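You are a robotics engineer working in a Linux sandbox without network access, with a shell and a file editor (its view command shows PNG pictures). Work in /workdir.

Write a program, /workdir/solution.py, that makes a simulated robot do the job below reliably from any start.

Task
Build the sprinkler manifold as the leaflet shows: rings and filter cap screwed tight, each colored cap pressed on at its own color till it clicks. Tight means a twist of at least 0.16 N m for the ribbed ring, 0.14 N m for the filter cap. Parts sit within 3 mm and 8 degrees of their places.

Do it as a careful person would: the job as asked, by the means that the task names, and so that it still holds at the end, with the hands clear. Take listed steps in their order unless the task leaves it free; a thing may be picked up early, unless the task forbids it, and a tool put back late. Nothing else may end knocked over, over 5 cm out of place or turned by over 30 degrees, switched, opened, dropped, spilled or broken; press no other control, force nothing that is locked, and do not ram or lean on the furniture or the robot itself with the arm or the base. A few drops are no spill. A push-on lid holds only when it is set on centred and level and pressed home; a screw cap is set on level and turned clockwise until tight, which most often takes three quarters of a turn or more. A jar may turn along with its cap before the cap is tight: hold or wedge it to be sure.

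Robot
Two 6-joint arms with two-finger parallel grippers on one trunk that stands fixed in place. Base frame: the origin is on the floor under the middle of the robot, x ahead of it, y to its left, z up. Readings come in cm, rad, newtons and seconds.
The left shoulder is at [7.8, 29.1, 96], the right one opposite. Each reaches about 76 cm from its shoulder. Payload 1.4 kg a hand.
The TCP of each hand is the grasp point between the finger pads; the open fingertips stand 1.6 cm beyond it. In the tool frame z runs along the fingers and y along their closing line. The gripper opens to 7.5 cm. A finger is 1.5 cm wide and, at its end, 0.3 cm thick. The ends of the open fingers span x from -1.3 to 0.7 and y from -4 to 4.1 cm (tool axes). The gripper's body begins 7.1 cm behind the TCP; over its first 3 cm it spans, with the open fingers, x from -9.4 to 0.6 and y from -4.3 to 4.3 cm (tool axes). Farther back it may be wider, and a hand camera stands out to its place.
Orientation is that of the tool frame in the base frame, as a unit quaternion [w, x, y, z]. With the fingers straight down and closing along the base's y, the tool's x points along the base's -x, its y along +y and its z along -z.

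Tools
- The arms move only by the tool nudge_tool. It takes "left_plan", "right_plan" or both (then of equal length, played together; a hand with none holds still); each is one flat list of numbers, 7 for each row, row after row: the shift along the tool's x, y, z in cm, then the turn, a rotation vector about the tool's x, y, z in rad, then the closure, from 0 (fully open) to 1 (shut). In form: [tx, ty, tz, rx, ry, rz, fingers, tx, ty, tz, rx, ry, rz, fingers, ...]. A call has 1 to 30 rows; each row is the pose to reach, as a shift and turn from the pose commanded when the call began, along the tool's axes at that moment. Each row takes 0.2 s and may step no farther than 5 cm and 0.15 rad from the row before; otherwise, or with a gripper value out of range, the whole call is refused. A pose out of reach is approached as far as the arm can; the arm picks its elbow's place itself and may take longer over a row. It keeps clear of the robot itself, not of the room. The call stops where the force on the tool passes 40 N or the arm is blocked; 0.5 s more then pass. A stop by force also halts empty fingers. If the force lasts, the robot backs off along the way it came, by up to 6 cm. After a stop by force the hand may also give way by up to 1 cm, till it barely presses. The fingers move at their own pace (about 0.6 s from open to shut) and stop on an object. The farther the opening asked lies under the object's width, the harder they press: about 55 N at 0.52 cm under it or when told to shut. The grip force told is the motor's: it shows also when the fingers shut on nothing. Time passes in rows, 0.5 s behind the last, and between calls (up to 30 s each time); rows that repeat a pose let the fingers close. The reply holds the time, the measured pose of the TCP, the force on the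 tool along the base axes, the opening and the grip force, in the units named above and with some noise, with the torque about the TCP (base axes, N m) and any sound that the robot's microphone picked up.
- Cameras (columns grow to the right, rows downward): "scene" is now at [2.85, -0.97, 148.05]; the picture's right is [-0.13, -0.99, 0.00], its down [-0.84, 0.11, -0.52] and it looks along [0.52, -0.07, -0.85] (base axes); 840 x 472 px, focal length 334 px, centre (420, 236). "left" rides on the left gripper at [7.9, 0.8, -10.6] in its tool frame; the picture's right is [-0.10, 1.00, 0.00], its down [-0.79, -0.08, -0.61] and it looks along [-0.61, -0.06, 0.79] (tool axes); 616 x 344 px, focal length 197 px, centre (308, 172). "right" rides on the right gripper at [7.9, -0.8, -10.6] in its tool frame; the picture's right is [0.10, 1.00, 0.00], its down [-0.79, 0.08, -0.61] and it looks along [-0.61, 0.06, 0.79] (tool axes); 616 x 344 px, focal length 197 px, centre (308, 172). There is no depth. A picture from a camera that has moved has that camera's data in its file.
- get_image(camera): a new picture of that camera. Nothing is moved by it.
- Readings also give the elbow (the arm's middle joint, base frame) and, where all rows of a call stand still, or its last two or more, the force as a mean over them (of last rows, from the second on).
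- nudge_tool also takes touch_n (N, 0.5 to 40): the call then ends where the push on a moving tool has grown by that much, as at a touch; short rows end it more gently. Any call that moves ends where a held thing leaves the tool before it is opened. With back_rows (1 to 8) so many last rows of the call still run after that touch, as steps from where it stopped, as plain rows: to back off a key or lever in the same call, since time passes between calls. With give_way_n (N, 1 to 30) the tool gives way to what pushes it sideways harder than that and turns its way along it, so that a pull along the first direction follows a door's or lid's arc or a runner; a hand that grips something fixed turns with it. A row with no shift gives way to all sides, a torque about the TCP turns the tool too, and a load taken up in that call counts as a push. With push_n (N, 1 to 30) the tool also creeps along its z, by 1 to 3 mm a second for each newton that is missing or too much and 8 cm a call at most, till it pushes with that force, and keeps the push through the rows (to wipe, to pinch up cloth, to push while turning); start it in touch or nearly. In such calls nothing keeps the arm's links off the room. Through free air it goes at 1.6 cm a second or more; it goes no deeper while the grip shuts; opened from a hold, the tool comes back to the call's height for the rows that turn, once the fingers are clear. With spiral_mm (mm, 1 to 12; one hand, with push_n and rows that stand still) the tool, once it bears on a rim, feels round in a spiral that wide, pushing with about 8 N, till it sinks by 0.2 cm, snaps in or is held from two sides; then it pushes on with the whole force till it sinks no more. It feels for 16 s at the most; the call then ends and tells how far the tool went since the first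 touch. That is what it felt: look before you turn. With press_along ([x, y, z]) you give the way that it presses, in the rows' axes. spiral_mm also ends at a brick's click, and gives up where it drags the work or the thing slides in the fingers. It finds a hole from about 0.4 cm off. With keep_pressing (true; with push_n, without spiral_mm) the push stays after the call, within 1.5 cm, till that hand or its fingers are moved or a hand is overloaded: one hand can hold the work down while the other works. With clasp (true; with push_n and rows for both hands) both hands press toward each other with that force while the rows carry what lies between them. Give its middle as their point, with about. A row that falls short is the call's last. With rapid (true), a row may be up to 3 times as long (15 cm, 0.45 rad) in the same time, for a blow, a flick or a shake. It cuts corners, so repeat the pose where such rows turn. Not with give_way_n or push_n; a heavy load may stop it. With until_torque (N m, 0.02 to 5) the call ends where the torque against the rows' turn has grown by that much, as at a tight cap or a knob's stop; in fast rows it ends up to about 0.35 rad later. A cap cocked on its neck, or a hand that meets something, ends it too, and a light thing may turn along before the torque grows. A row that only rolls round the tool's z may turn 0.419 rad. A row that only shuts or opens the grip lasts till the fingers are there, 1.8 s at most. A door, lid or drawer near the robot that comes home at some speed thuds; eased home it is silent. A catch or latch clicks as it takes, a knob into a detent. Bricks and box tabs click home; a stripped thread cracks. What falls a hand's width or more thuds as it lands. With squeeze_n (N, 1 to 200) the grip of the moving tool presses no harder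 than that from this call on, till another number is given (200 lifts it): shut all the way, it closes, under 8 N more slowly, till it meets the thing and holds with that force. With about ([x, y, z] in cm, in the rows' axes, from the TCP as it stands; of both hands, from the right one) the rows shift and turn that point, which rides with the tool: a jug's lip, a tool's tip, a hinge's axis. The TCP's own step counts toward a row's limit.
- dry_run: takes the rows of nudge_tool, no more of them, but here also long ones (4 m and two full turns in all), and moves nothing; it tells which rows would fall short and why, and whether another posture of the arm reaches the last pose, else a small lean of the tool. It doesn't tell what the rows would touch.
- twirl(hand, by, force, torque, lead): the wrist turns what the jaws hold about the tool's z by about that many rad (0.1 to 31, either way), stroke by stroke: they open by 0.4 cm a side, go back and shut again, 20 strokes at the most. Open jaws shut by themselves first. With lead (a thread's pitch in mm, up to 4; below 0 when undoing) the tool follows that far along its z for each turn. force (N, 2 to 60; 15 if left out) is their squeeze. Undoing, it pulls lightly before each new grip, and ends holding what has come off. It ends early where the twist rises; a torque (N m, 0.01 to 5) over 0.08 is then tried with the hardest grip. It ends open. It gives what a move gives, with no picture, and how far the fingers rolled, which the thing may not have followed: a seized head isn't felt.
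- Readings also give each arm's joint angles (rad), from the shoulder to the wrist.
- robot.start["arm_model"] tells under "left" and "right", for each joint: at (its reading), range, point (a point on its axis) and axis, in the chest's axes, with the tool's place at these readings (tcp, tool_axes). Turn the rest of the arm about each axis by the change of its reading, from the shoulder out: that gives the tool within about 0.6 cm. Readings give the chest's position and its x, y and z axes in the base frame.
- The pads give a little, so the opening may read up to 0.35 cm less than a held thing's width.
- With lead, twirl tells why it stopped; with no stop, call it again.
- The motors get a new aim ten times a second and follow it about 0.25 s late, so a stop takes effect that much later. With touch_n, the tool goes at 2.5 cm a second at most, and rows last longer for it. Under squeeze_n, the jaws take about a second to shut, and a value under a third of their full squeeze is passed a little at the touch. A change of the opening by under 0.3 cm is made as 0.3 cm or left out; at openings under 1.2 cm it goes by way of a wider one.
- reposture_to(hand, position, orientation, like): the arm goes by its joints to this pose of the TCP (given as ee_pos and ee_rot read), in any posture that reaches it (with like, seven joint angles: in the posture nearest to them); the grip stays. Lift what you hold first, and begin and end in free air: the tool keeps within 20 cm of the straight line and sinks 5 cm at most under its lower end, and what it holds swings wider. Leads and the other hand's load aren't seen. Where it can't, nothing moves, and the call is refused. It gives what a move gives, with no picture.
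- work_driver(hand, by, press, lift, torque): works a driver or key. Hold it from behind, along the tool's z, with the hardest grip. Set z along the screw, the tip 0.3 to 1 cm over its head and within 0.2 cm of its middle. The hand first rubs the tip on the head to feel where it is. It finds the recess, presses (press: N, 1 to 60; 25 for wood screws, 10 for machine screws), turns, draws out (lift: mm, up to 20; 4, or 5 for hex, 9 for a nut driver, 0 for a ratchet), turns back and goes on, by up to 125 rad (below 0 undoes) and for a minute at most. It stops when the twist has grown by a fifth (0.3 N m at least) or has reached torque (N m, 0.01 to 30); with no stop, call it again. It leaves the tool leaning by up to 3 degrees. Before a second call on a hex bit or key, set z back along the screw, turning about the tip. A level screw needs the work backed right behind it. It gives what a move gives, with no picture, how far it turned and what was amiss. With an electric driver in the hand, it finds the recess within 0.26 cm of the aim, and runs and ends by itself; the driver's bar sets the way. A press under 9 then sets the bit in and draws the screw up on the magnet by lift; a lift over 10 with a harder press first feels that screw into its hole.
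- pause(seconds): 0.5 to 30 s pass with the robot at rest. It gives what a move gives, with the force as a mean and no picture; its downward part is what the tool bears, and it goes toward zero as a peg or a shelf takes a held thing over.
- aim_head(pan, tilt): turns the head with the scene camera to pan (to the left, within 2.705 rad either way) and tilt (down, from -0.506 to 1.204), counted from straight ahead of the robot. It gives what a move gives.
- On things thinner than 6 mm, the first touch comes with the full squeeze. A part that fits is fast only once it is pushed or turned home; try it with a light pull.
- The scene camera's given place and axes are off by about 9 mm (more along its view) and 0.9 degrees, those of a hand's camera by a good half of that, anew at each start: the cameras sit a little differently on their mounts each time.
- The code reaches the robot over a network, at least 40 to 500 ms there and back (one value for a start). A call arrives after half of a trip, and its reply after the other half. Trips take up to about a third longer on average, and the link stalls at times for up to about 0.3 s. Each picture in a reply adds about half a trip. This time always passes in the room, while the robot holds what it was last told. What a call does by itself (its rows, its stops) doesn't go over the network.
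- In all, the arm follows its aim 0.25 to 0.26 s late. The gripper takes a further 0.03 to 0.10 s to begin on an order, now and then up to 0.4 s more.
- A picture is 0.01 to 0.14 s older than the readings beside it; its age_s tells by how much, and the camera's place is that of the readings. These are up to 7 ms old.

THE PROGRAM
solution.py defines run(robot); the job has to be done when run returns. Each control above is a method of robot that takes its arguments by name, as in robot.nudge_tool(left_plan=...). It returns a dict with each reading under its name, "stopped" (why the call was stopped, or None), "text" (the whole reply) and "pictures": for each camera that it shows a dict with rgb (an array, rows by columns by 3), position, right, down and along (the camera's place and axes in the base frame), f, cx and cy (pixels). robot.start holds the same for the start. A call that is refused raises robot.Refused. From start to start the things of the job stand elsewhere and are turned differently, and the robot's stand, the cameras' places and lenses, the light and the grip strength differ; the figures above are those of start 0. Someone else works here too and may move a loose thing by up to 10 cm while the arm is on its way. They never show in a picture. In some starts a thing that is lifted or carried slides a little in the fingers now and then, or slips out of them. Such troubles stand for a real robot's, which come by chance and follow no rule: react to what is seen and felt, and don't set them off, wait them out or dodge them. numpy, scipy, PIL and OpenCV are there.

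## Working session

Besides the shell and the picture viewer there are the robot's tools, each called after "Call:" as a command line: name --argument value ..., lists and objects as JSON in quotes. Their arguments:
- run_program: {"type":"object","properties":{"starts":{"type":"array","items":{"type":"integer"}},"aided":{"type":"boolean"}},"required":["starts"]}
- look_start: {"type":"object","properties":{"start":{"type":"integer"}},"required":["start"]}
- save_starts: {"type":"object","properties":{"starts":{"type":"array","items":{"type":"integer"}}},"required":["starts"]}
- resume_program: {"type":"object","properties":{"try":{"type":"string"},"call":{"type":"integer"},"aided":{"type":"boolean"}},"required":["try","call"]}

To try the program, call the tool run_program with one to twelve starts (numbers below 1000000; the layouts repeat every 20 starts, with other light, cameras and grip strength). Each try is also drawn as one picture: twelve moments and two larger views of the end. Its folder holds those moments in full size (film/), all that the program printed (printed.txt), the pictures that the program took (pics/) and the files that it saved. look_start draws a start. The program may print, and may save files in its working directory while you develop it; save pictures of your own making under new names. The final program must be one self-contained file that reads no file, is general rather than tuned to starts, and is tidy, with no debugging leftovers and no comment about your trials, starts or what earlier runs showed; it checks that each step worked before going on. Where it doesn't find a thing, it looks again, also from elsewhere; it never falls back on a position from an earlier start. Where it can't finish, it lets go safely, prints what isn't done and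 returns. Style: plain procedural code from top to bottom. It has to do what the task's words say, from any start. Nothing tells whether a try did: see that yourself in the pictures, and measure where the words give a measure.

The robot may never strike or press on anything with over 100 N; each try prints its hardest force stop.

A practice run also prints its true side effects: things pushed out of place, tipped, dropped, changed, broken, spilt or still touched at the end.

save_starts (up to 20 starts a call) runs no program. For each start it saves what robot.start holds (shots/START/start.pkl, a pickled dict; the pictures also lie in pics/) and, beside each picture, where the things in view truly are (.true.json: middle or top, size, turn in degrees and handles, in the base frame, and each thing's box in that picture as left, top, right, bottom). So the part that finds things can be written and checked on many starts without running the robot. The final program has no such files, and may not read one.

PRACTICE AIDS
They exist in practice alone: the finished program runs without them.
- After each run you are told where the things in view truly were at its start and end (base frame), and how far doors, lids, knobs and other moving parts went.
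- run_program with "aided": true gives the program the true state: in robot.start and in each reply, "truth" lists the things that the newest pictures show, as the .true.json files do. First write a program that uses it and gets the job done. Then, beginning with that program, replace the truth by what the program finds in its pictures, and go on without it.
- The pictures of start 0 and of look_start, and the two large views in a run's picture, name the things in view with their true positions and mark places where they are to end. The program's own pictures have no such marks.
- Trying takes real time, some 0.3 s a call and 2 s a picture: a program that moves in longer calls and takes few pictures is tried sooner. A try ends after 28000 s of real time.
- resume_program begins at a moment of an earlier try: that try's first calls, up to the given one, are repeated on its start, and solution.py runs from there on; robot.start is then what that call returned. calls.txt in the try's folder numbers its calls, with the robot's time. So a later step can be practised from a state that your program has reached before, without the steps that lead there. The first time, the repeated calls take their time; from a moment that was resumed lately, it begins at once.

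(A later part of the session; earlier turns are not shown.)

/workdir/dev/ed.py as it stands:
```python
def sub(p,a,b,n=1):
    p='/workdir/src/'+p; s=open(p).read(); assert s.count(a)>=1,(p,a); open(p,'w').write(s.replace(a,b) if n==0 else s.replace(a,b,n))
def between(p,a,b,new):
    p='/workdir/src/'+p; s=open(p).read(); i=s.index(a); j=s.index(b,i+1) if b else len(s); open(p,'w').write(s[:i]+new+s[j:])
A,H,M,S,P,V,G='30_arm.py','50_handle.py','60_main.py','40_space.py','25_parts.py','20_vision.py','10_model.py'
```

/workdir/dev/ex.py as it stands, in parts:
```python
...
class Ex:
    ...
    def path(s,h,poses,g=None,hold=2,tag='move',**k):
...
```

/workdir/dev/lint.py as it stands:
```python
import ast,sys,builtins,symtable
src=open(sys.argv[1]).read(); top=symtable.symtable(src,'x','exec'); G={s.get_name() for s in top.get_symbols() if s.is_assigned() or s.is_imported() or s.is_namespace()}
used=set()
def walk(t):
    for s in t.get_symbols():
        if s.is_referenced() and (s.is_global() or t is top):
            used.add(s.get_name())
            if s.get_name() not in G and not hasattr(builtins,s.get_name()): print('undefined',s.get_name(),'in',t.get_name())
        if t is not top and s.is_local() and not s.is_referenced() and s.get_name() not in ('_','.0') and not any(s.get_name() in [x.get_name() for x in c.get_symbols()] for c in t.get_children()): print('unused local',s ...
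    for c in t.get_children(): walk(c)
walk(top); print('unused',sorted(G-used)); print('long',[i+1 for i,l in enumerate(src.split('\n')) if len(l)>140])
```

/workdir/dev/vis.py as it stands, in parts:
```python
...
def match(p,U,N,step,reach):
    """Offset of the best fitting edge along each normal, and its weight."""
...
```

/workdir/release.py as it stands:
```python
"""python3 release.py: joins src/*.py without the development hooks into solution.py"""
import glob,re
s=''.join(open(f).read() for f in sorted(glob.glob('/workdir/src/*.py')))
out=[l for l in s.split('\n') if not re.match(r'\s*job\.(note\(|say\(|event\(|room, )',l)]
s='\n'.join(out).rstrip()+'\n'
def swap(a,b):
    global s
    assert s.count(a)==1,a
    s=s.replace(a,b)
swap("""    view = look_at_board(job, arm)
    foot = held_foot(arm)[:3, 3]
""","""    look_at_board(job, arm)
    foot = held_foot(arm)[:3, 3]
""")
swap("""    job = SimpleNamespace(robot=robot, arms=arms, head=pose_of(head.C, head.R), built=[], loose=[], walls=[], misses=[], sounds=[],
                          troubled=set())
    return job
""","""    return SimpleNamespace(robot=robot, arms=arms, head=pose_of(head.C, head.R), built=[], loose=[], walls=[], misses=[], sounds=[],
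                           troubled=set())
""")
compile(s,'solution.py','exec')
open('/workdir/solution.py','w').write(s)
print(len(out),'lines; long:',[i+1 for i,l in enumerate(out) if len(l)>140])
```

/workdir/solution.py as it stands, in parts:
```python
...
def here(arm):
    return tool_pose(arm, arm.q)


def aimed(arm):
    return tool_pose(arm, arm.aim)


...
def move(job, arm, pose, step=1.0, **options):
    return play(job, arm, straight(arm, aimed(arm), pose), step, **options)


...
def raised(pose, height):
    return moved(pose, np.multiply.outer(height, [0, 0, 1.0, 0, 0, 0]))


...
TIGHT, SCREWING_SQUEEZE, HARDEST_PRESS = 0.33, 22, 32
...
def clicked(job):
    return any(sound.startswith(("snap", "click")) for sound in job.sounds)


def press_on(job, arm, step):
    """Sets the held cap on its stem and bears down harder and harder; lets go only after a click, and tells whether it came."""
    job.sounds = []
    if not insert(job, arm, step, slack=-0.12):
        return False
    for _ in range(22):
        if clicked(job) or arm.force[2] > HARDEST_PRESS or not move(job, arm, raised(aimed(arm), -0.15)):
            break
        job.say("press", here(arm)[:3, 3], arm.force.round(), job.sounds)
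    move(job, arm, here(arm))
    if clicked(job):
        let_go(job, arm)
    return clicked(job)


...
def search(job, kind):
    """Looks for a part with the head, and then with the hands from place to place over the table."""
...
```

Call:
run_program --starts '[505,514,603,608,609]'

```text
start 505: the program ran to its end; ended at 241 s after 170 calls; force stops 0; side effects: none; picture: runs/059_start505/film.png
truly, at the start (base frame, cm): valve diaphragm middle [38.3, -3.8, 74.8], turned 83.0 degrees; valve spring middle [36.6, 13.1, 74.8], turned 179.0 degrees; valve bonnet middle [76.6, 15.4, 75.3], turned -75.0 degrees; solenoid coil middle [42.5, -52.1, 75.5], turned 175.0 degrees; valve diaphragm middle [60.5, 20.5, 74.8], turned -15.0 degrees; valve spring middle [38.6, 5.4, 74.8], turned -142.0 degrees; valve bonnet middle [52.1, 19.3, 75.3], turned 20.0 degrees; solenoid coil middle [38.0, -15.7, 75.5], turned -63.0 degrees; valve diaphragm middle [67.7, 12.5, 74.8], turned 106.0 degrees; valve spring middle [37.8, -10.1, 74.8], turned -17.0 degrees; valve bonnet middle [66.7, 5.0, 75.3], turned -174.0 degrees; solenoid coil middle [73.6, -40.9, 75.5], turned 48.0 degrees; filter screen middle [40.5, 22.7, 76.8], turned 35.0 degrees; ribbed ring middle [41.1, -43.7, 74.7], turned -89.0 degrees; red zone cap middle [49.7, -37.6, 74.7], turned 33.0 degrees; ribbed ring middle [51.3, -50.1, 74.7], turned 81.0 degrees
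truly, at the end (base frame, cm): valve diaphragm middle [38.3, -3.8, 74.8], turned 83.0 degrees; valve spring middle [36.6, 13.1, 74.8], turned 179.0 degrees; valve bonnet middle [76.6, 15.4, 75.3], turned -75.0 degrees; solenoid coil middle [42.5, -52.1, 75.5], turned 175.0 degrees; valve diaphragm middle [60.5, 20.5, 74.8], turned -15.0 degrees; valve spring middle [38.6, 5.4, 74.8], turned -142.0 degrees; valve bonnet middle [52.1, 19.3, 75.3], turned 20.0 degrees; solenoid coil middle [38.0, -15.7, 75.5], turned -63.0 degrees; valve diaphragm middle [67.7, 12.5, 74.8], turned 106.0 degrees; valve spring middle [37.8, -10.1, 74.8], turned -17.0 degrees; valve bonnet middle [66.7, 5.0, 75.3], turned -174.0 degrees; solenoid coil middle [73.6, -40.9, 75.5], turned 48.0 degrees; filter screen middle [40.5, 22.7, 76.8], turned 35.0 degrees; ribbed ring middle [41.1, -43.7, 74.7], turned -89.0 degrees; red zone cap middle [48.0, -10.0, 82.6], turned 68.0 degrees; ribbed ring middle [51.3, -50.1, 74.7], turned 81.0 degrees
done
wall 184 cpu 11 t 241.0

start 514: the program ran to its end; ended at 384 s after 242 calls; force stops 0; side effects: none; picture: runs/059_start514/film.png
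truly, at the start (base frame, cm): valve diaphragm middle [43.2, 16.2, 74.8], turned -160.0 degrees; valve spring middle [21.0, -6.7, 74.8], turned -67.0 degrees; valve bonnet middle [61.2, 19.4, 75.3], turned 147.0 degrees; solenoid coil middle [28.0, -28.2, 75.5], turned 8.0 degrees; valve diaphragm middle [26.9, 31.6, 74.8], turned -56.0 degrees; valve spring middle [26.6, -6.3, 74.8], turned 22.0 degrees; valve bonnet middle [30.4, 19.0, 75.3], turned -53.0 degrees; solenoid coil middle [48.2, -50.0, 75.5], turned 81.0 degrees; valve diaphragm middle [48.9, 24.2, 74.8], turned -68.0 degrees; valve spring middle [56.6, -7.2, 74.8], turned -113.0 degrees; valve bonnet middle [40.8, 31.1, 75.3], turned 60.0 degrees; solenoid coil middle [53.8, -28.0, 75.5], turned -174.0 degrees; filter screen middle [56.0, 10.1, 76.8], turned -82.0 degrees; ribbed ring middle [32.3, -40.4, 74.7], turned 38.0 degrees; red zone cap middle [23.2, -12.7, 74.7], turned -138.0 degrees; ribbed ring middle [43.4, -35.5, 74.7], turned -43.0 degrees
truly, at the end (base frame, cm): valve diaphragm middle [43.2, 16.2, 74.8], turned -160.0 degrees; valve spring middle [21.0, -6.7, 74.8], turned -67.0 degrees; valve bonnet middle [61.2, 19.4, 75.3], turned 147.0 degrees; solenoid coil middle [28.0, -28.2, 75.5], turned 8.0 degrees; valve diaphragm middle [26.9, 31.6, 74.8], turned -56.0 degrees; valve spring middle [26.6, -6.3, 74.8], turned 22.0 degrees; valve bonnet middle [30.4, 19.0, 75.3], turned -53.0 degrees; solenoid coil middle [48.2, -50.0, 75.5], turned 81.0 degrees; valve diaphragm middle [48.9, 24.2, 74.8], turned -68.0 degrees; valve spring middle [56.6, -7.2, 74.8], turned -113.0 degrees; valve bonnet middle [40.8, 31.1, 75.3], turned 60.0 degrees; solenoid coil middle [53.8, -28.0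, 75.5], turned -174.0 degrees; filter screen middle [56.0, 10.1, 76.8], turned -82.0 degrees; ribbed ring middle [32.3, -40.4, 74.7], turned 38.0 degrees; red zone cap middle [38.0, -5.0, 82.6], turned -121.0 degrees; ribbed ring middle [43.4, -35.5, 74.7], turned -43.0 degrees
done
wall 274 cpu 15 t 383.7

start 603: the program ran to its end; ended at 645 s after 391 calls; force stops 0; side effects: none; picture: runs/059_start603/film.png
truly, at the start (base frame, cm): valve diaphragm middle [37.5, 5.1, 74.8], turned -114.0 degrees; valve spring middle [31.7, 5.0, 74.8], turned -53.0 degrees; valve bonnet middle [33.9, 13.7, 75.3], turned 163.0 degrees; solenoid coil middle [32.3, -45.8, 75.5], turned 41.0 degrees; valve diaphragm middle [32.4, -11.2, 74.8], turned 54.0 degrees; valve spring middle [30.8, -19.1, 74.8], turned -88.0 degrees; valve bonnet middle [55.4, 27.2, 75.3], turned 150.0 degrees; solenoid coil middle [39.9, -52.7, 75.5], turned -86.0 degrees; valve diaphragm middle [74.4, 8.9, 74.8], turned 23.0 degrees; valve spring middle [27.3, -34.2, 74.8], turned 167.0 degrees; valve bonnet middle [53.1, 15.7, 75.3], turned -16.0 degrees; solenoid coil middle [54.4, -48.8, 75.5], turned 50.0 degrees; filter screen middle [60.7, -5.1, 76.8], turned -86.0 degrees; ribbed ring middle [43.6, -43.4, 74.7], turned -26.0 degrees; red zone cap middle [33.7, -29.9, 74.7], turned 52.0 degrees; ribbed ring middle [59.2, -40.1, 74.7], turned 68.0 degrees
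truly, at the end (base frame, cm): valve diaphragm middle [37.5, 5.1, 74.8], turned -114.0 degrees; valve spring middle [31.7, 5.0, 74.8], turned -53.0 degrees; valve bonnet middle [33.9, 13.7, 75.3], turned 163.0 degrees; solenoid coil middle [32.3, -45.8, 75.5], turned 41.0 degrees; valve diaphragm middle [32.4, -11.2, 74.8], turned 54.0 degrees; valve spring middle [30.8, -19.1, 74.8], turned -88.0 degrees; valve bonnet middle [55.4, 27.2, 75.3], turned 150.0 degrees; solenoid coil middle [39.9, -52.7, 75.5], turned -86.0 degrees; valve diaphragm middle [74.4, 8.9, 74.8], turned 23.0 degrees; valve spring middle [27.3, -34.2, 74.8], turned 167.0 degrees; valve bonnet middle [53.1, 15.7, 75.3], turned -16.0 degrees; solenoid coil middle [54.4, -48.8, 75.5], turned 50.0 degrees; filter screen middle [60.7, -5.1, 76.8], turned -86.0 degrees; ribbed ring middle [43.6, -43.4, 74.7], turned -26.0 degrees; red zone cap middle [43.0, -15.0, 82.6], turned 65.0 degrees; ribbed ring middle [59.2, -40.1, 74.7], turned 68.0 degrees
done
wall 491 cpu 28 t 645.0

start 608: the program ran to its end; ended at 445 s after 264 calls; force stops 0; side effects: none; picture: runs/059_start608/film.png
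truly, at the start (base frame, cm): valve diaphragm middle [30.3, 10.3, 74.8], turned 147.0 degrees; valve spring middle [32.5, 0.6, 74.8], turned -28.0 degrees; valve bonnet middle [51.0, 4.7, 75.3], turned 119.0 degrees; solenoid coil middle [29.4, -53.5, 75.5], turned 142.0 degrees; valve diaphragm middle [65.8, 8.4, 74.8], turned 154.0 degrees; valve spring middle [60.6, -21.6, 74.8], turned 73.0 degrees; valve bonnet middle [63.6, -4.9, 75.3], turned 6.0 degrees; solenoid coil middle [32.6, -59.5, 75.5], turned 168.0 degrees; valve diaphragm middle [45.1, 24.0, 74.8], turned 60.0 degrees; valve spring middle [33.7, -7.6, 74.8], turned 96.0 degrees; valve bonnet middle [31.3, 27.0, 75.3], turned -35.0 degrees; solenoid coil middle [66.0, -47.7, 75.5], turned 26.0 degrees; filter screen middle [56.1, 26.6, 76.8], turned 85.0 degrees; ribbed ring middle [38.2, -45.5, 74.7], turned -108.0 degrees; red zone cap middle [34.3, -34.1, 74.7], turned -175.0 degrees; ribbed ring middle [52.3, -44.7, 74.7], turned 85.0 degrees
truly, at the end (base frame, cm): valve diaphragm middle [30.3, 10.3, 74.8], turned 147.0 degrees; valve spring middle [32.5, 0.6, 74.8], turned -28.0 degrees; valve bonnet middle [51.0, 4.7, 75.3], turned 119.0 degrees; solenoid coil middle [29.4, -53.5, 75.5], turned 142.0 degrees; valve diaphragm middle [65.8, 8.4, 74.8], turned 154.0 degrees; valve spring middle [60.6, -21.6, 74.8], turned 73.0 degrees; valve bonnet middle [63.6, -4.9, 75.3], turned 6.0 degrees; solenoid coil middle [32.6, -59.5, 75.5], turned 168.0 degrees; valve diaphragm middle [45.1, 24.0, 74.8], turned 60.0 degrees; valve spring middle [33.7, -7.6, 74.8], turned 96.0 degrees; valve bonnet middle [31.3, 27.0, 75.3], turned -35.0 degrees; solenoid coil middle [66.0, -47.7, 75.5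], turned 26.0 degrees; filter screen middle [56.1, 26.6, 76.8], turned 85.0 degrees; ribbed ring middle [38.2, -45.5, 74.7], turned -108.0 degrees; red zone cap middle [43.0, -15.0, 82.6], turned -122.0 degrees; ribbed ring middle [52.3, -44.7, 74.7], turned 85.0 degrees
done
wall 335 cpu 15 t 444.4

start 609: the program ran to its end; ended at 255 s after 180 calls; force stops 0; side effects: none; picture: runs/059_start609/film.png
truly, at the start (base frame, cm): valve diaphragm middle [72.0, -11.5, 74.8], turned -97.0 degrees; valve spring middle [72.9, -19.3, 74.8], turned 48.0 degrees; valve bonnet middle [40.2, -14.9, 75.3], turned -127.0 degrees; solenoid coil middle [72.6, -25.4, 75.5], turned -21.0 degrees; valve diaphragm middle [45.2, 19.3, 74.8], turned 125.0 degrees; valve spring middle [40.6, -2.2, 74.8], turned 14.0 degrees; valve bonnet middle [44.5, 30.6, 75.3], turned 152.0 degrees; solenoid coil middle [71.7, -58.6, 75.5], turned -93.0 degrees; valve diaphragm middle [49.6, 10.0, 74.8], turned 128.0 degrees; valve spring middle [43.3, -25.7, 74.8], turned -75.0 degrees; valve bonnet middle [53.3, 18.7, 75.3], turned 133.0 degrees; solenoid coil middle [44.0, -54.8, 75.5], turned 115.0 degrees; filter screen middle [49.7, 4.2, 76.8], turned -15.0 degrees; ribbed ring middle [46.0, -44.2, 74.7], turned -92.0 degrees; red zone cap middle [38.3, -38.0, 74.7], turned -90.0 degrees; ribbed ring middle [54.2, -48.1, 74.7], turned -71.0 degrees
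truly, at the end (base frame, cm): valve diaphragm middle [72.0, -11.5, 74.8], turned -97.0 degrees; valve spring middle [72.9, -19.3, 74.8], turned 48.0 degrees; valve bonnet middle [40.2, -14.9, 75.3], turned -127.0 degrees; solenoid coil middle [72.6, -25.4, 75.5], turned -21.0 degrees; valve diaphragm middle [45.2, 19.3, 74.8], turned 125.0 degrees; valve spring middle [40.6, -2.2, 74.8], turned 14.0 degrees; valve bonnet middle [44.5, 30.6, 75.3], turned 152.0 degrees; solenoid coil middle [71.7, -58.6, 75.5], turned -93.0 degrees; valve diaphragm middle [49.6, 10.0, 74.8], turned 128.0 degrees; valve spring middle [43.3, -25.7, 74.8], turned -75.0 degrees; valve bonnet middle [53.3, 18.7, 75.3], turned 133.0 degrees; solenoid coil middle [44.0, -54.8, 75.5], turned 115.0 degrees; filter screen middle [49.7, 4.2, 76.8], turned -15.0 degrees; ribbed ring middle [46.0, -44.2, 74.7], turned -92.0 degrees; red zone cap middle [53.0, -15.0, 82.6], turned -59.0 degrees; ribbed ring middle [54.2, -48.1, 74.7], turned -71.0 degrees
done
wall 207 cpu 11 t 254.8
```

```bash
cd /workdir && python3 release.py && cp solution.py keep/solution_060.py && for s in 505 514 603 608 609; do echo "== $s"; grep -E "take|seen|ON RIM|WRONG|placed|snap|thud|anew" runs/059_start$s/notes.txt | sed -E 's/ d \[.*//; s/ tilt.*//; s/stopped in row.*two sides.*/sank/' | cut -c1-60 | tr '\n' '|' | cut -c1-1500; echo; done; grep -A22 "ON RIM" runs/059_start603/notes.txt | cut -c1-110
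```

```text
1792 lines; long: []
== 505
30 take red cap right [ -2.5 -23.5   0. ] 0.2|64 seen [ 0.16 -0.    7.85] F [3. 2. 5.]|68 !! False None 'heard: snap'|68 press [-4.64  4.21  9.77] [ 1.  1. 12.] ['snap']|72 placed red cap [-4.3   4.3   7.85]|72 take blue cap right [-15.54 -10.9    0.  ] 0.15|101 ON RIM [-4.58 -4.17  8.55]|111 !! False None 'heard: snap'|111 press [-4.53 -4.31  9.65] [-2. -2. 13.] ['snap']|115 placed blue cap [-4.3  -4.39  7.85]|115 take yellow cap right [-20.84   2.55   0.  ] 0.1|134 WRONG|148 seen [0.05 0.03 8.19] F [4. 0. 9.]|148 anew 0.42 [-0.29 -0.01  0.85]|158 seen [0.22 0.05 7.86] F [-0.  0.  7.]|163 !! False None 'heard: snap'|163 press [ -4.47 -13.16   9.64] [1. 0. 9.] ['snap']|167 placed yellow cap [ -4.31 -13.08   7.86]|

== 514
30 take red cap right [-19.25  -3.25   0.  ] 0.05|80 seen [-0.03 -0.04  8.27] F [4. 4. 6.]|80 anew 0.41 [-0.16 -0.19  0.85]|95 seen [0.17 0.02 7.87] F [-0.  0.  7.]|102 !! False None 'heard: snap'|102 press [-4.21  4.37  9.83] [ 2.  2. 14.] ['snap']|106 placed red cap [-4.36  4.28  7.85]|106 take blue cap right [ -7.   -23.75   0.  ] 0.0|125 WRONG|139 seen [0.02 0.02 8.19] F [2. 1. 5.]|139 anew 0.49 [-0.24 -0.09  0.85]|154 seen [0.11 0.09 7.86] F [1. 1. 5.]|160 !! False None 'heard: snap'|160 press [-4.35 -4.43  9.62] [ 3.  1. 18.] ['snap']|164 placed blue cap [-4.39 -4.42  7.85]|164 take yellow cap right [-13.75 -11.     0.  ] 0.0|180 take yellow cap right [-13.75 -11.     0.  ] 0.0|206 WRONG|218 seen [-0.13 -0.01  8.18] F [2. 0. 7.]|218 anew 0.57 [-0.12 -0.06  0.28]|231 seen [-0.12 -0.06  8.14] F [2. 1. 8.]|236 !! False None 'heard: snap'|236 press [ -4.34 -13.1    9.52] [ 3.  1. 21.] ['snap']|240 placed yellow cap [ -4.38 -13.09   7.86]|

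== 603
30 take red cap right [-13.5  -10.75   0.  ] 0.05|34 take red cap right [-16.38  -3.93   0.  ] 0.05|74 seen [-0.03 -0.02  8.68] F [ 4.  2. 10.]|74 anew -0.04 [-0.03 -0.07  0.85]|87 seen [0.21 0.04 7.85] F [-0.  1.  7.]|92 !! False None 'heard: snap'|92 press [-4.41  4.25  9.65] [-1.  0. 10.] ['snap']|96 placed red cap [-4.37  4.33  7.85]|96 take blue cap right [-13.25 -16.5    0.  ] 0.0|129 ON RIM [-4.09 -4.38  7.93]|169 take blue cap right [-13.75 -43.5    0.  ] 0.0|207 take blue cap right [-13.25 -35.5    0.  ] 0.0|248 seen [-0.05 -0.14  8.64] F [ 1. -0.  8.]|248 anew 0.06 [-0.09 -0.15  0.85]|258 seen [ 0.19 -0.02  7.86] F [-1. -0.  7.]|264 !! False None 'heard: snap'|264 press [-4.19 -4.37  9.63] [ 1.  0. 12.] ['snap']|268 placed blue cap [-4.37 -4.42  7.85]|268 take yellow cap right [-19.17  -9.57   0.  ] 0.0|287 WRONG|301 seen [ 0.03 -0.05  8.09] F [ 2. -0.  7.]|337 take yellow cap right [-17.37 -41.48   0.  ] 0.0|381 seen [ 0.08 -0.02  7.92] F [ 3. -0.  7.]|385 !! False None 'heard: snap'|385 press [ -4.39 -13.08   9.53] [ 3. -0. 17.] ['snap']|389 placed yellow cap [ -4.27 -13.1    7.85]|

== 608
30 take red cap right [-13.   -14.75   0.  ] 0.05|64 seen [0.12 0.02 7.83] F [2. 1. 6.]|70 !! False None 'heard: snap'|70 press [-4.39  4.34  9.63] [ 2.  1. 18.] ['snap']|74 placed red cap [-4.32  4.35  7.85]|74 take blue cap right [-17. -21.   0.] 0.05|92 WRONG|110 seen [-0.12  0.02  8.24] F [1. 0. 9.]|110 anew 0.4 [-0.29 -0.12  0.85]|120 seen [ 0.2  -0.05  7.88] F [-1.  0.  7.]|127 !! False None 'heard: snap'|127 press [-4.27 -4.47  9.62] [ 2.  1. 15.] ['snap']|131 placed blue cap [-4.37 -4.39  7.85]|131 take yellow cap right [-18.25 -10.5    0.  ] 0.0|150 WRONG|161 seen [-0.12  0.    8.2 ] F [3. 0. 5.]|161 anew 0.54 [-0.14  0.02  0.31]|174 seen [-0.11  0.04  8.17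] F [ 2. -0.  6.]|174 anew 0.54 [-0.11  0.04  0.31]|189 seen [-0.15  0.04  8.16] F [ 2. -1.  8.]|189 anew 0.55 [-0.16  0.03  0.3 ]|209 take yellow cap right [-17.25 -49.25   0.  ] 0.05|255 seen [ 0.08 -0.03  7.85] F [-2. -0.  5.]|258 !! False None 'heard: snap'|258 press [ -4.38 -13.09   9.69] [ 2. -0. 12.] ['snap']|262 placed yellow cap [ -4.36 -13.09   7.86]|

== 609
30 take red cap right [-19.   -18.75   0.  ] 0.25|63 seen [0.21 0.02 7.82] F [2. 1. 7.]|71 !! False None 'heard: snap'|71 press [-4.63  4.28  9.68] [-3. -1. 18.] ['snap']|75 placed red cap [-4.28  4.33  7.84]|75 take blue cap right [-14.5 -15.    0. ] 0.2|107 ON RIM [-4.19 -4.45  7.83]|114 !! False None 'heard: snap'|114 press [-4.56 -4.41  9.7 ] [ 1.  0. 14.] ['snap']|118 placed blue cap [-4.3  -4.39  7.86]|118 take yellow cap right [-19.71  -7.35   0.  ] 0.2|139 WRONG|153 seen [0.01 0.08 8.2 ] F [ 2. -0.  6.]|153 anew 0.46 [-0.38 -0.24  0.85]|165 seen [ 0.23 -0.22  7.88] F [-0.  0.  7.]|173 !! False None 'heard: snap'|173 press [ -4.55 -13.16   9.51] [ 1. -0. 16.] ['snap']|177 placed yellow cap [ -4.3  -13.08   7.86]|

129 ON RIM [-4.09 -4.38  7.93]
130 press [-4.54 -4.45 10.58] [2. 0. 7.] []
131 press [-4.51 -4.49 10.56] [ 2.  0. 10.] []
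132 press [-4.54 -4.47 10.53] [ 4.  1. 13.] []
133 press [-4.59 -4.45 10.51] [ 4.  0. 15.] []
134 press [-4.6  -4.47 10.49] [-1. -0. 15.] []
135 press [-4.62 -4.49 10.47] [ 2.  1. 18.] []
136 press [-4.73 -4.54 10.4 ] [ 0. -0. 19.] []
137 press [-4.83 -4.53 10.27] [ 0. -0. 20.] []
138 press [-4.97 -4.54 10.15] [ 0. -0. 20.] []
139 press [-5.03 -4.57 10.07] [-0.  1. 21.] []
140 press [-5.15 -4.62  9.89] [-0.  0. 20.] []
141 press [-5.23 -4.6   9.7 ] [-0. -0. 20.] []
142 press [-5.32 -4.61  9.46] [-1.  0. 18.] []
143 press [-5.33 -4.64  9.27] [-1. -0. 17.] []
144 press [-5.44 -4.65  9.11] [-1.  0. 16.] []
145 press [-5.57 -4.68  8.92] [-2. -0. 14.] []
146 press [-5.57 -4.69  8.82] [-3.  0. 14.] []
147 press [-5.61 -4.7   8.67] [ 0. -0. 15.] []
148 press [-5.74 -4.74  8.07] [-2. -0.  8.] []
149 press [-5.73 -4.8   7.71] [-2.  0.  2.] []
150 press [-5.74 -4.76  7.5 ] [-2. -0.  1.] []
151 press [-5.75 -4.68  7.31] [-1. -0.  1.] []
```

```bash
cd /workdir/dev && python3 - <<'E' 2>&1 | cut -c1-400
from show import *
import glob,re,os
out=[]
for d in sorted(glob.glob('/workdir/runs/0[345]*_start*')):
    if not os.path.exists(d+'/notes.txt'): continue
    z=[]
    for l in open(d+'/notes.txt'):
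        if re.match(r'\d+ press ',l):
            z.append(float(re.search(r'\[(.*?)\]',l).group(1).split()[2]))
            if 'snap' in l: out.append(z[0]-z[-1]); z=[]
        elif '!!' not in l: z=[]
print(len(out),np.sort(out)[-12:])
from ed import *
sub(H,'''    for _ in range(22):
        if clicked(job) or arm.force[2] > HARDEST_PRESS or not move(job, arm, raised(aimed(arm), -0.15)):
            break
''','''    lowest = here(arm)[2, 3] - 1
    for _ in range(22):
        if clicked(job) or arm.force[2] > HARDEST_PRESS or here(arm)[2, 3] < lowest or not move(job, arm, raised(aimed(arm), -0.15)):
            break
''')
E
cd /workdir && python3 release.py && cp solution.py keep/solution_060.py && diff keep/solution_056.py solution.py | grep "^>" | cut -c1-150; python3 dev/lint.py solution.py | tail -2; grep -nE "open\(|pickle|truth|import os|/workdir" solution.py
```

```text
140 [0.35 0.36 0.36 0.37 0.38 0.39 0.41 0.41 0.43 0.47 0.47 1.1 ]
1793 lines; long: []
> def insert(job, arm, step, slack=0.05):
>     inside, short = max((step.at[2] + step.entry) / 2 + slack, step.entry - 1.5), HEIGHT[step.kind] < 4
> TIGHT, SCREWING_SQUEEZE, HARDEST_PRESS = 0.33, 22, 32
>     """Sets the held cap on its stem and bears down harder and harder; lets go only after a click, and tells whether it came."""
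>     if not insert(job, arm, step, slack=-0.12):
>     lowest = here(arm)[2, 3] - 1
>     for _ in range(22):
>         if clicked(job) or arm.force[2] > HARDEST_PRESS or here(arm)[2, 3] < lowest or not move(job, arm, raised(aimed(arm), -0.15)):
>             break
>     move(job, arm, here(arm))
>     if clicked(job):
>         let_go(job, arm)
unused ['SLATE', 'run']
long []
```

```bash
cd /workdir && sed -i 's/lowest = here(arm)\[2, 3\] - 1$/lowest = here(arm)[2, 3] - 1.3/' src/50_handle.py && python3 release.py && cp solution.py keep/solution_060.py && grep -n "def press_on" -A15 solution.py | cut -c1-150; ls runs | sed 's/.*start//' | sort -n | uniq | awk '$1>=700' | tr '\n' ' '
```

```text
1793 lines; long: []
1434:def press_on(job, arm, step):
1435-    """Sets the held cap on its stem and bears down harder and harder; lets go only after a click, and tells whether it came."""
1436-    job.sounds = []
1437-    if not insert(job, arm, step, slack=-0.12):
1438-        return False
1439-    lowest = here(arm)[2, 3] - 1.3
1440-    for _ in range(22):
1441-        if clicked(job) or arm.force[2] > HARDEST_PRESS or here(arm)[2, 3] < lowest or not move(job, arm, raised(aimed(arm), -0.15)):
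1442-            break
1443-    move(job, arm, here(arm))
1444-    if clicked(job):
1445-        let_go(job, arm)
1446-    return clicked(job)
1447-
1448-
1449-# ---------------------------------------------------------------- getting to know the place
```

Call:
run_program --starts '[705,702,714,703,708,716,717,709,712,718]'

```text
start 705: the program ran to its end; ended at 2131 s after 1127 calls; force stops 0; side effects: none; picture: runs/060_start705/film.png
truly, at the start (base frame, cm): valve diaphragm middle [38.3, -3.8, 74.8], turned 83.0 degrees; valve spring middle [36.6, 13.1, 74.8], turned 179.0 degrees; valve bonnet middle [76.6, 15.4, 75.3], turned -75.0 degrees; solenoid coil middle [42.5, -52.1, 75.5], turned 175.0 degrees; valve diaphragm middle [60.5, 20.5, 74.8], turned -15.0 degrees; valve spring middle [38.6, 5.4, 74.8], turned -142.0 degrees; valve bonnet middle [52.1, 19.3, 75.3], turned 20.0 degrees; solenoid coil middle [38.0, -15.7, 75.5], turned -63.0 degrees; valve diaphragm middle [67.7, 12.5, 74.8], turned 106.0 degrees; valve spring middle [37.8, -10.1, 74.8], turned -17.0 degrees; valve bonnet middle [66.7, 5.0, 75.3], turned -174.0 degrees; solenoid coil middle [73.6, -40.9, 75.5], turned 48.0 degrees; filter screen middle [40.5, 22.7, 76.8], turned 35.0 degrees; ribbed ring middle [41.1, -43.7, 74.7], turned -89.0 degrees; red zone cap middle [49.7, -37.6, 74.7], turned 33.0 degrees; ribbed ring middle [51.3, -50.1, 74.7], turned 81.0 degrees
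truly, at the end (base frame, cm): valve bonnet middle [53.9, -27.5, 80.9], turned -157.0 degrees; solenoid coil middle [48.0, -18.7, 80.3], turned -140.0 degrees; valve bonnet middle [53.9, -10.1, 80.9], turned -17.0 degrees; solenoid coil middle [47.9, -10.0, 80.3], turned -62.0 degrees; valve bonnet middle [54.1, -18.7, 80.9], turned 150.0 degrees; solenoid coil middle [48.1, -27.4, 80.3], turned 62.0 degrees; ribbed ring middle [54.0, -18.7, 80.1], turned -83.0 degrees; red zone cap middle [48.0, -10.0, 82.6], turned 67.0 degrees; ribbed ring middle [54.0, -10.0, 80.1], turned 86.0 degrees; blue zone cap middle [48.0, -18.7, 82.6], turned -154.0 degrees; ribbed ring middle [54.0, -27.4, 80.1], turned 97.0 degrees; yellow zone cap middle [48.0, -27.4, 82.6], turned -150.0 degrees; filter cap middle [54.0, -1.0, 80.8], turned 139.0 degrees
The manifold is built.

start 702: the program ran to its end; ended at 2011 s after 1171 calls; force stops 0; side effects: none; picture: runs/060_start702/film.png
truly, at the start (base frame, cm): valve diaphragm middle [40.6, -3.2, 74.8], turned -132.0 degrees; valve spring middle [49.5, 14.4, 74.8], turned 177.0 degrees; valve bonnet middle [47.3, 41.6, 75.3], turned -176.0 degrees; solenoid coil middle [49.9, -45.6, 75.5], turned 178.0 degrees; valve diaphragm middle [69.1, 22.4, 74.8], turned -139.0 degrees; valve spring middle [48.3, 20.7, 74.8], turned -114.0 degrees; valve bonnet middle [56.6, 35.8, 75.3], turned -112.0 degrees; solenoid coil middle [58.2, -45.0, 75.5], turned -78.0 degrees; valve diaphragm middle [57.3, 15.6, 74.8], turned -119.0 degrees; valve spring middle [73.3, -24.6, 74.8], turned 145.0 degrees; valve bonnet middle [44.9, 30.2, 75.3], turned 15.0 degrees; solenoid coil middle [75.2, -47.1, 75.5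], turned -22.0 degrees; filter screen middle [69.0, 15.1, 76.8], turned 3.0 degrees; ribbed ring middle [43.1, -37.9, 74.7], turned -109.0 degrees; red zone cap middle [43.9, -26.5, 74.7], turned -12.0 degrees; ribbed ring middle [57.3, -36.9, 74.7], turned -91.0 degrees
truly, at the end (base frame, cm): valve bonnet middle [59.0, -5.0, 80.9], turned 136.0 degrees; solenoid coil middle [53.0, -13.8, 80.3], turned -144.0 degrees; valve bonnet middle [59.0, -22.4, 80.9], turned 173.0 degrees; solenoid coil middle [53.0, -5.0, 80.3], turned -36.0 degrees; valve bonnet middle [59.0, -13.7, 80.9], turned -50.0 degrees; solenoid coil middle [53.1, -22.4, 80.3], turned 0.0 degrees; ribbed ring middle [59.0, -13.7, 80.2], turned -85.0 degrees; red zone cap middle [53.0, -5.0, 82.6], turned 9.0 degrees; ribbed ring middle [59.0, -5.0, 80.2], turned -76.0 degrees; blue zone cap middle [53.0, -13.7, 82.6], turned 1.0 degrees; ribbed ring middle [59.0, -22.4, 80.2], turned 21.0 degrees; yellow zone cap middle [53.0, -22.4, 82.6], turned -94.0 degrees; filter cap middle [59.0, 4.0, 80.8], turned -151.0 degrees
The manifold is built.

start 714: the program ran to its end; ended at 2049 s after 1207 calls; force stops 1, the hardest at 40 N; side effects: none; picture: runs/060_start714/film.png
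truly, at the start (base frame, cm): valve diaphragm middle [43.2, 16.2, 74.8], turned -160.0 degrees; valve spring middle [21.0, -6.7, 74.8], turned -67.0 degrees; valve bonnet middle [61.2, 19.4, 75.3], turned 147.0 degrees; solenoid coil middle [28.0, -28.2, 75.5], turned 8.0 degrees; valve diaphragm middle [26.9, 31.6, 74.8], turned -56.0 degrees; valve spring middle [26.6, -6.3, 74.8], turned 22.0 degrees; valve bonnet middle [30.4, 19.0, 75.3], turned -53.0 degrees; solenoid coil middle [48.2, -50.0, 75.5], turned 81.0 degrees; valve diaphragm middle [48.9, 24.2, 74.8], turned -68.0 degrees; valve spring middle [56.6, -7.2, 74.8], turned -113.0 degrees; valve bonnet middle [40.8, 31.1, 75.3], turned 60.0 degrees; solenoid coil middle [53.8, -28.0, 75.5], turned -174.0 degrees; filter screen middle [56.0, 10.1, 76.8], turned -82.0 degrees; ribbed ring middle [32.3, -40.4, 74.7], turned 38.0 degrees; red zone cap middle [23.2, -12.7, 74.7], turned -138.0 degrees; ribbed ring middle [43.4, -35.5, 74.7], turned -43.0 degrees
truly, at the end (base frame, cm): valve bonnet middle [44.1, -22.3, 80.9], turned -1.0 degrees; solenoid coil middle [37.9, -22.4, 80.3], turned -13.0 degrees; valve bonnet middle [43.9, -13.7, 80.9], turned -100.0 degrees; solenoid coil middle [38.0, -5.0, 80.3], turned 142.0 degrees; valve bonnet middle [44.0, -4.9, 80.9], turned 34.0 degrees; solenoid coil middle [38.0, -13.7, 80.3], turned -148.0 degrees; ribbed ring middle [44.0, -13.7, 80.1], turned 44.0 degrees; red zone cap middle [38.0, -5.0, 82.6], turned -122.0 degrees; ribbed ring middle [44.0, -22.4, 80.1], turned -59.0 degrees; blue zone cap middle [38.0, -13.7, 82.6], turned 121.0 degrees; ribbed ring middle [44.0, -5.0, 80.1], turned 170.0 degrees; yellow zone cap middle [38.0, -22.4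, 82.6], turned -114.0 degrees; filter cap middle [44.0, 4.0, 80.8], turned 122.0 degrees
The manifold is built.

start 703: the program ran to its end; ended at 1878 s after 977 calls; force stops 0; side effects: none; picture: runs/060_start703/film.png
truly, at the start (base frame, cm): valve diaphragm middle [37.5, 5.1, 74.8], turned -114.0 degrees; valve spring middle [31.7, 5.0, 74.8], turned -53.0 degrees; valve bonnet middle [33.9, 13.7, 75.3], turned 163.0 degrees; solenoid coil middle [32.3, -45.8, 75.5], turned 41.0 degrees; valve diaphragm middle [32.4, -11.2, 74.8], turned 54.0 degrees; valve spring middle [30.8, -19.1, 74.8], turned -88.0 degrees; valve bonnet middle [55.4, 27.2, 75.3], turned 150.0 degrees; solenoid coil middle [39.9, -52.7, 75.5], turned -86.0 degrees; valve diaphragm middle [74.4, 8.9, 74.8], turned 23.0 degrees; valve spring middle [27.3, -34.2, 74.8], turned 167.0 degrees; valve bonnet middle [53.1, 15.7, 75.3], turned -16.0 degrees; solenoid coil middle [54.4, -48.8, 75.5], turned 50.0 degrees; filter screen middle [60.7, -5.1, 76.8], turned -86.0 degrees; ribbed ring middle [43.6, -43.4, 74.7], turned -26.0 degrees; red zone cap middle [33.7, -29.9, 74.7], turned 52.0 degrees; ribbed ring middle [59.2, -40.1, 74.7], turned 68.0 degrees
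truly, at the end (base frame, cm): valve bonnet middle [49.0, -15.0, 80.9], turned 126.0 degrees; solenoid coil middle [43.0, -15.0, 80.3], turned 94.0 degrees; valve bonnet middle [49.0, -23.8, 80.9], turned 79.0 degrees; solenoid coil middle [43.0, -23.8, 80.3], turned -42.0 degrees; valve spring middle [48.9, -32.4, 80.4], turned 155.0 degrees; valve bonnet middle [49.0, -32.4, 80.9], turned -85.0 degrees; solenoid coil middle [42.9, -32.4, 80.3], turned 69.0 degrees; ribbed ring middle [49.0, -15.0, 80.2], turned 11.0 degrees; red zone cap middle [43.0, -15.0, 82.6], turned 50.0 degrees; ribbed ring middle [49.0, -32.4, 80.2], turned 70.0 degrees; blue zone cap middle [43.0, -23.7, 82.6], turned -62.0 degrees; ribbed ring middle [49.0, -23.7, 80.2], turned -7.0 degrees; yellow zone cap middle [43.0, -32.4, 82.6], turned -73.0 degrees; filter cap middle [49.0, -6.0, 80.8], turned -23.0 degrees
The manifold is built.

start 708: the program ran to its end; ended at 2023 s after 1154 calls; force stops 0; side effects: none; picture: runs/060_start708/film.png
truly, at the start (base frame, cm): valve diaphragm middle [30.3, 10.3, 74.8], turned 147.0 degrees; valve spring middle [32.5, 0.6, 74.8], turned -28.0 degrees; valve bonnet middle [51.0, 4.7, 75.3], turned 119.0 degrees; solenoid coil middle [29.4, -53.5, 75.5], turned 142.0 degrees; valve diaphragm middle [65.8, 8.4, 74.8], turned 154.0 degrees; valve spring middle [60.6, -21.6, 74.8], turned 73.0 degrees; valve bonnet middle [63.6, -4.9, 75.3], turned 6.0 degrees; solenoid coil middle [32.6, -59.6, 75.5], turned 168.0 degrees; valve diaphragm middle [45.1, 24.0, 74.8], turned 60.0 degrees; valve spring middle [33.7, -7.6, 74.8], turned 96.0 degrees; valve bonnet middle [31.3, 27.0, 75.3], turned -35.0 degrees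; solenoid coil middle [66.0, -47.8, 75.5], turned 26.0 degrees; filter screen middle [56.2, 26.6, 76.8], turned 85.0 degrees; ribbed ring middle [38.2, -45.5, 74.7], turned -108.0 degrees; red zone cap middle [34.3, -34.1, 74.7], turned -175.0 degrees; ribbed ring middle [52.2, -44.7, 74.7], turned 85.0 degrees
truly, at the end (base frame, cm): valve bonnet middle [49.0, -15.0, 80.9], turned 101.0 degrees; solenoid coil middle [43.0, -23.7, 80.3], turned -162.0 degrees; valve bonnet middle [49.0, -32.4, 80.9], turned -15.0 degrees; solenoid coil middle [42.9, -15.0, 80.3], turned -121.0 degrees; valve bonnet middle [49.0, -23.6, 80.9], turned -108.0 degrees; solenoid coil middle [43.0, -32.4, 80.3], turned 38.0 degrees; ribbed ring middle [49.0, -23.7, 80.1], turned -101.0 degrees; red zone cap middle [43.0, -15.0, 82.6], turned -121.0 degrees; ribbed ring middle [49.0, -32.4, 80.2], turned 101.0 degrees; blue zone cap middle [43.0, -23.7, 82.6], turned -101.0 degrees; ribbed ring middle [49.0, -15.0, 80.2], turned -11.0 degrees; yellow zone cap middle [43.0, -32.4, 82.6], turned 14.0 degrees; filter cap middle [49.0, -6.0, 80.8], turned 47.0 degrees
The manifold is built.

start 716: the program ran to its end; ended at 1939 s after 1116 calls; force stops 0; side effects: none; picture: runs/060_start716/film.png
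truly, at the start (base frame, cm): valve diaphragm middle [70.4, -0.3, 74.8], turned 74.0 degrees; valve spring middle [71.9, -24.9, 74.8], turned -78.0 degrees; valve bonnet middle [71.8, 19.1, 75.3], turned 99.0 degrees; solenoid coil middle [36.8, -30.4, 75.5], turned -83.0 degrees; valve diaphragm middle [70.5, 6.8, 74.8], turned 5.0 degrees; valve spring middle [41.3, -43.5, 74.8], turned 159.0 degrees; valve bonnet middle [56.5, 9.0, 75.3], turned -112.0 degrees; solenoid coil middle [35.3, -52.2, 75.5], turned 55.0 degrees; valve diaphragm middle [40.0, 24.3, 74.8], turned -75.0 degrees; valve spring middle [36.9, -35.6, 74.8], turned 99.0 degrees; valve bonnet middle [41.0, -0.4, 75.3], turned 10.0 degrees; solenoid coil middle [57.1, -51.3, 75.5], turned 168.0 degrees; filter screen middle [34.7, 7.7, 76.8], turned 65.0 degrees; ribbed ring middle [41.5, -49.5, 74.7], turned -90.0 degrees; red zone cap middle [32.1, -35.8, 74.7], turned -141.0 degrees; ribbed ring middle [50.0, -49.4, 74.7], turned 134.0 degrees
truly, at the end (base frame, cm): valve bonnet middle [54.0, -37.4, 80.9], turned -14.0 degrees; solenoid coil middle [48.0, -28.7, 80.3], turned -80.0 degrees; valve bonnet middle [54.1, -28.6, 80.9], turned -149.0 degrees; solenoid coil middle [47.9, -20.0, 80.3], turned 105.0 degrees; valve bonnet middle [54.0, -20.0, 80.9], turned -17.0 degrees; solenoid coil middle [48.0, -37.4, 80.3], turned -178.0 degrees; ribbed ring middle [54.0, -28.7, 80.1], turned -88.0 degrees; red zone cap middle [48.0, -20.0, 82.6], turned -103.0 degrees; ribbed ring middle [54.0, -20.0, 80.2], turned 168.0 degrees; blue zone cap middle [48.0, -28.7, 82.6], turned -87.0 degrees; ribbed ring middle [54.0, -37.4, 80.2], turned 172.0 degrees; yellow zone cap middle [48.0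, -37.4, 82.6], turned -144.0 degrees; filter cap middle [54.0, -11.0, 80.8], turned 159.0 degrees
The manifold is built.

start 717: the program ran to its end; ended at 1994 s after 1098 calls; force stops 0; side effects: none; picture: runs/060_start717/film.png
truly, at the start (base frame, cm): valve diaphragm middle [34.6, 3.9, 74.8], turned 5.0 degrees; valve spring middle [68.9, 5.3, 74.8], turned 162.0 degrees; valve bonnet middle [77.3, 13.0, 75.3], turned -130.0 degrees; solenoid coil middle [67.9, -34.8, 75.5], turned -44.0 degrees; valve diaphragm middle [37.0, -9.2, 74.8], turned -47.0 degrees; valve spring middle [61.3, 9.4, 74.8], turned 102.0 degrees; valve bonnet middle [37.5, 31.1, 75.3], turned 37.0 degrees; solenoid coil middle [76.0, -43.3, 75.5], turned 150.0 degrees; valve diaphragm middle [37.5, 14.2, 74.8], turned -151.0 degrees; valve spring middle [45.8, -49.0, 74.8], turned -71.0 degrees; valve bonnet middle [44.9, 14.5, 75.3], turned 49.0 degrees; solenoid coil middle [66.9, -40.8, 75.5], turned -93.0 degrees; filter screen middle [49.1, 23.5, 76.8], turned 21.0 degrees; ribbed ring middle [46.8, -38.3, 74.7], turned -74.0 degrees; red zone cap middle [37.9, -21.0, 74.7], turned -145.0 degrees; ribbed ring middle [50.9, -54.6, 74.7], turned -179.0 degrees
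truly, at the end (base frame, cm): valve bonnet middle [54.1, -27.4, 80.9], turned 145.0 degrees; solenoid coil middle [48.0, -10.0, 80.3], turned -14.0 degrees; valve bonnet middle [54.1, -18.7, 80.9], turned -47.0 degrees; solenoid coil middle [48.0, -27.5, 80.3], turned 169.0 degrees; valve bonnet middle [53.9, -10.0, 80.9], turned 21.0 degrees; solenoid coil middle [48.0, -18.7, 80.3], turned -68.0 degrees; ribbed ring middle [54.0, -18.7, 80.1], turned -94.0 degrees; red zone cap middle [48.0, -10.0, 82.6], turned -135.0 degrees; ribbed ring middle [54.0, -27.4, 80.1], turned -173.0 degrees; blue zone cap middle [48.0, -18.7, 82.6], turned 70.0 degrees; ribbed ring middle [54.0, -10.0, 80.1], turned -95.0 degrees; yellow zone cap middle [48.0, -27.4, 82.6], turned 12.0 degrees; filter cap middle [54.0, -1.0, 80.8], turned -63.0 degrees
The manifold is built.

start 709: the program ran to its end; ended at 2253 s after 1146 calls; force stops 0; side effects: none; picture: runs/060_start709/film.png
truly, at the start (base frame, cm): valve diaphragm middle [72.0, -11.5, 74.8], turned -97.0 degrees; valve spring middle [72.9, -19.3, 74.8], turned 48.0 degrees; valve bonnet middle [40.2, -14.9, 75.3], turned -127.0 degrees; solenoid coil middle [72.6, -25.4, 75.5], turned -21.0 degrees; valve diaphragm middle [45.2, 19.3, 74.8], turned 125.0 degrees; valve spring middle [40.6, -2.2, 74.8], turned 14.0 degrees; valve bonnet middle [44.5, 30.6, 75.3], turned 152.0 degrees; solenoid coil middle [71.7, -58.6, 75.5], turned -93.0 degrees; valve diaphragm middle [49.6, 10.0, 74.8], turned 128.0 degrees; valve spring middle [43.3, -25.7, 74.8], turned -75.0 degrees; valve bonnet middle [53.3, 18.7, 75.3], turned 133.0 degrees; solenoid coil middle [44.0, -54.8, 75.5], turned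 115.0 degrees; filter screen middle [49.7, 4.2, 76.8], turned -15.0 degrees; ribbed ring middle [46.0, -44.2, 74.7], turned -92.0 degrees; red zone cap middle [38.3, -38.0, 74.7], turned -90.0 degrees; ribbed ring middle [54.2, -48.1, 74.7], turned -71.0 degrees
truly, at the end (base frame, cm): valve bonnet middle [59.0, -15.0, 80.9], turned -135.0 degrees; solenoid coil middle [53.0, -32.4, 80.3], turned -35.0 degrees; valve bonnet middle [59.0, -23.7, 80.9], turned 75.0 degrees; solenoid coil middle [53.1, -23.7, 80.3], turned -62.0 degrees; valve bonnet middle [59.0, -32.4, 80.9], turned 63.0 degrees; solenoid coil middle [53.0, -15.0, 80.3], turned 165.0 degrees; ribbed ring middle [59.0, -23.7, 80.2], turned -71.0 degrees; red zone cap middle [53.0, -15.0, 82.6], turned -58.0 degrees; ribbed ring middle [59.0, -15.0, 80.2], turned -41.0 degrees; blue zone cap middle [53.0, -23.7, 82.6], turned -151.0 degrees; ribbed ring middle [59.0, -32.4, 80.2], turned -112.0 degrees; yellow zone cap middle [53.0, -32.4, 82.6], turned 19.0 degrees; filter cap middle [59.0, -6.0, 80.8], turned 72.0 degrees
The manifold is built.

start 712: the program ran to its end; ended at 2488 s after 1236 calls; force stops 0; side effects: none; picture: runs/060_start712/film.png
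truly, at the start (base frame, cm): valve diaphragm middle [38.1, -5.3, 74.8], turned 44.0 degrees; valve spring middle [44.2, -5.2, 74.8], turned 76.0 degrees; valve bonnet middle [72.5, 1.2, 75.3], turned 27.0 degrees; solenoid coil middle [51.8, -60.3, 75.5], turned 169.0 degrees; valve diaphragm middle [48.5, 19.9, 74.8], turned -21.0 degrees; valve spring middle [32.0, -41.8, 74.8], turned -90.0 degrees; valve bonnet middle [35.7, -13.7, 75.3], turned 77.0 degrees; solenoid coil middle [38.1, -45.4, 75.5], turned -81.0 degrees; valve diaphragm middle [49.7, -3.9, 74.8], turned -74.0 degrees; valve bonnet middle [63.8, -1.4, 75.3], turned -22.0 degrees; solenoid coil middle [57.4, -71.7, 75.5], turned 43.0 degrees; filter screen middle [48.2, 10.3, 76.8], turned -2.0 degrees; ribbed ring middle [43.3, -58.7, 74.7], turned -114.0 degrees; red zone cap middle [38.5, -28.2, 74.7], turned 53.0 degrees; ribbed ring middle [59.3, -58.8, 74.7], turned -161.0 degrees; blue zone cap middle [38.1, -50.2, 74.7], turned 23.0 degrees
truly, at the end (base frame, cm): valve bonnet middle [54.0, -42.4, 80.9], turned 124.0 degrees; solenoid coil middle [48.0, -33.7, 80.3], turned -163.0 degrees; valve bonnet middle [53.9, -25.0, 80.9], turned 55.0 degrees; solenoid coil middle [48.0, -25.1, 80.3], turned -47.0 degrees; valve bonnet middle [54.0, -33.6, 80.9], turned -51.0 degrees; solenoid coil middle [48.0, -42.3, 80.3], turned 60.0 degrees; ribbed ring middle [54.0, -25.0, 80.1], turned -96.0 degrees; red zone cap middle [48.0, -25.0, 82.6], turned 77.0 degrees; ribbed ring middle [54.0, -33.7, 80.1], turned -163.0 degrees; blue zone cap middle [48.0, -33.7, 82.6], turned 50.0 degrees; ribbed ring middle [54.0, -42.4, 80.2], turned 88.0 degrees; yellow zone cap middle [48.0, -42.4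, 82.6], turned -71.0 degrees; filter cap middle [54.0, -16.0, 80.8], turned 92.0 degrees
The manifold is built.

start 718: the program ran to its end; ended at 2026 s after 1120 calls; force stops 0; side effects: none; picture: runs/060_start718/film.png
truly, at the start (base frame, cm): valve diaphragm middle [31.9, 6.4, 74.8], turned -83.0 degrees; valve spring middle [59.6, 0.2, 74.8], turned 98.0 degrees; valve bonnet middle [49.8, 18.7, 75.3], turned 76.0 degrees; solenoid coil middle [68.6, -37.4, 75.5], turned 73.0 degrees; valve diaphragm middle [56.9, 16.0, 74.8], turned -93.0 degrees; valve spring middle [36.3, -0.9, 74.8], turned 46.0 degrees; valve bonnet middle [46.7, 9.9, 75.3], turned 175.0 degrees; solenoid coil middle [37.1, -22.9, 75.5], turned 53.0 degrees; valve diaphragm middle [37.7, 14.7, 74.8], turned -133.0 degrees; valve spring middle [36.0, -5.8, 74.8], turned 180.0 degrees; valve bonnet middle [41.7, 21.5, 75.3], turned 104.0 degrees; solenoid coil middle [32.7, -47.5, 75.5], turned 137.0 degrees; filter screen middle [56.1, 24.0, 76.8], turned -91.0 degrees; ribbed ring middle [42.1, -49.7, 74.7], turned -106.0 degrees; red zone cap middle [38.9, -32.8, 74.7], turned -102.0 degrees; ribbed ring middle [57.2, -46.9, 74.7], turned -105.0 degrees
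truly, at the end (base frame, cm): valve bonnet middle [54.1, -32.4, 80.9], turned 32.0 degrees; solenoid coil middle [48.0, -32.5, 80.3], turned 69.0 degrees; valve bonnet middle [54.0, -15.0, 80.9], turned 143.0 degrees; solenoid coil middle [48.0, -15.0, 80.3], turned 59.0 degrees; valve bonnet middle [54.0, -23.7, 80.9], turned 55.0 degrees; solenoid coil middle [48.0, -23.7, 80.3], turned 178.0 degrees; filter screen middle [54.1, -6.0, 79.0], turned -119.0 degrees; ribbed ring middle [54.0, -15.0, 80.1], turned -84.0 degrees; red zone cap middle [48.0, -15.0, 82.6], turned -79.0 degrees; ribbed ring middle [54.0, -23.7, 80.2], turned -90.0 degrees; blue zone cap middle [48.0, -23.7, 82.6], turned 130.0 degrees; ribbed ring middle [54.0, -32.4, 80.1], turned -48.0 degrees; yellow zone cap middle [48.0, -32.4, 82.6], turned -162.0 degrees; filter cap middle [54.0, -6.0, 80.8], turned 42.0 degrees
The manifold is built.
```

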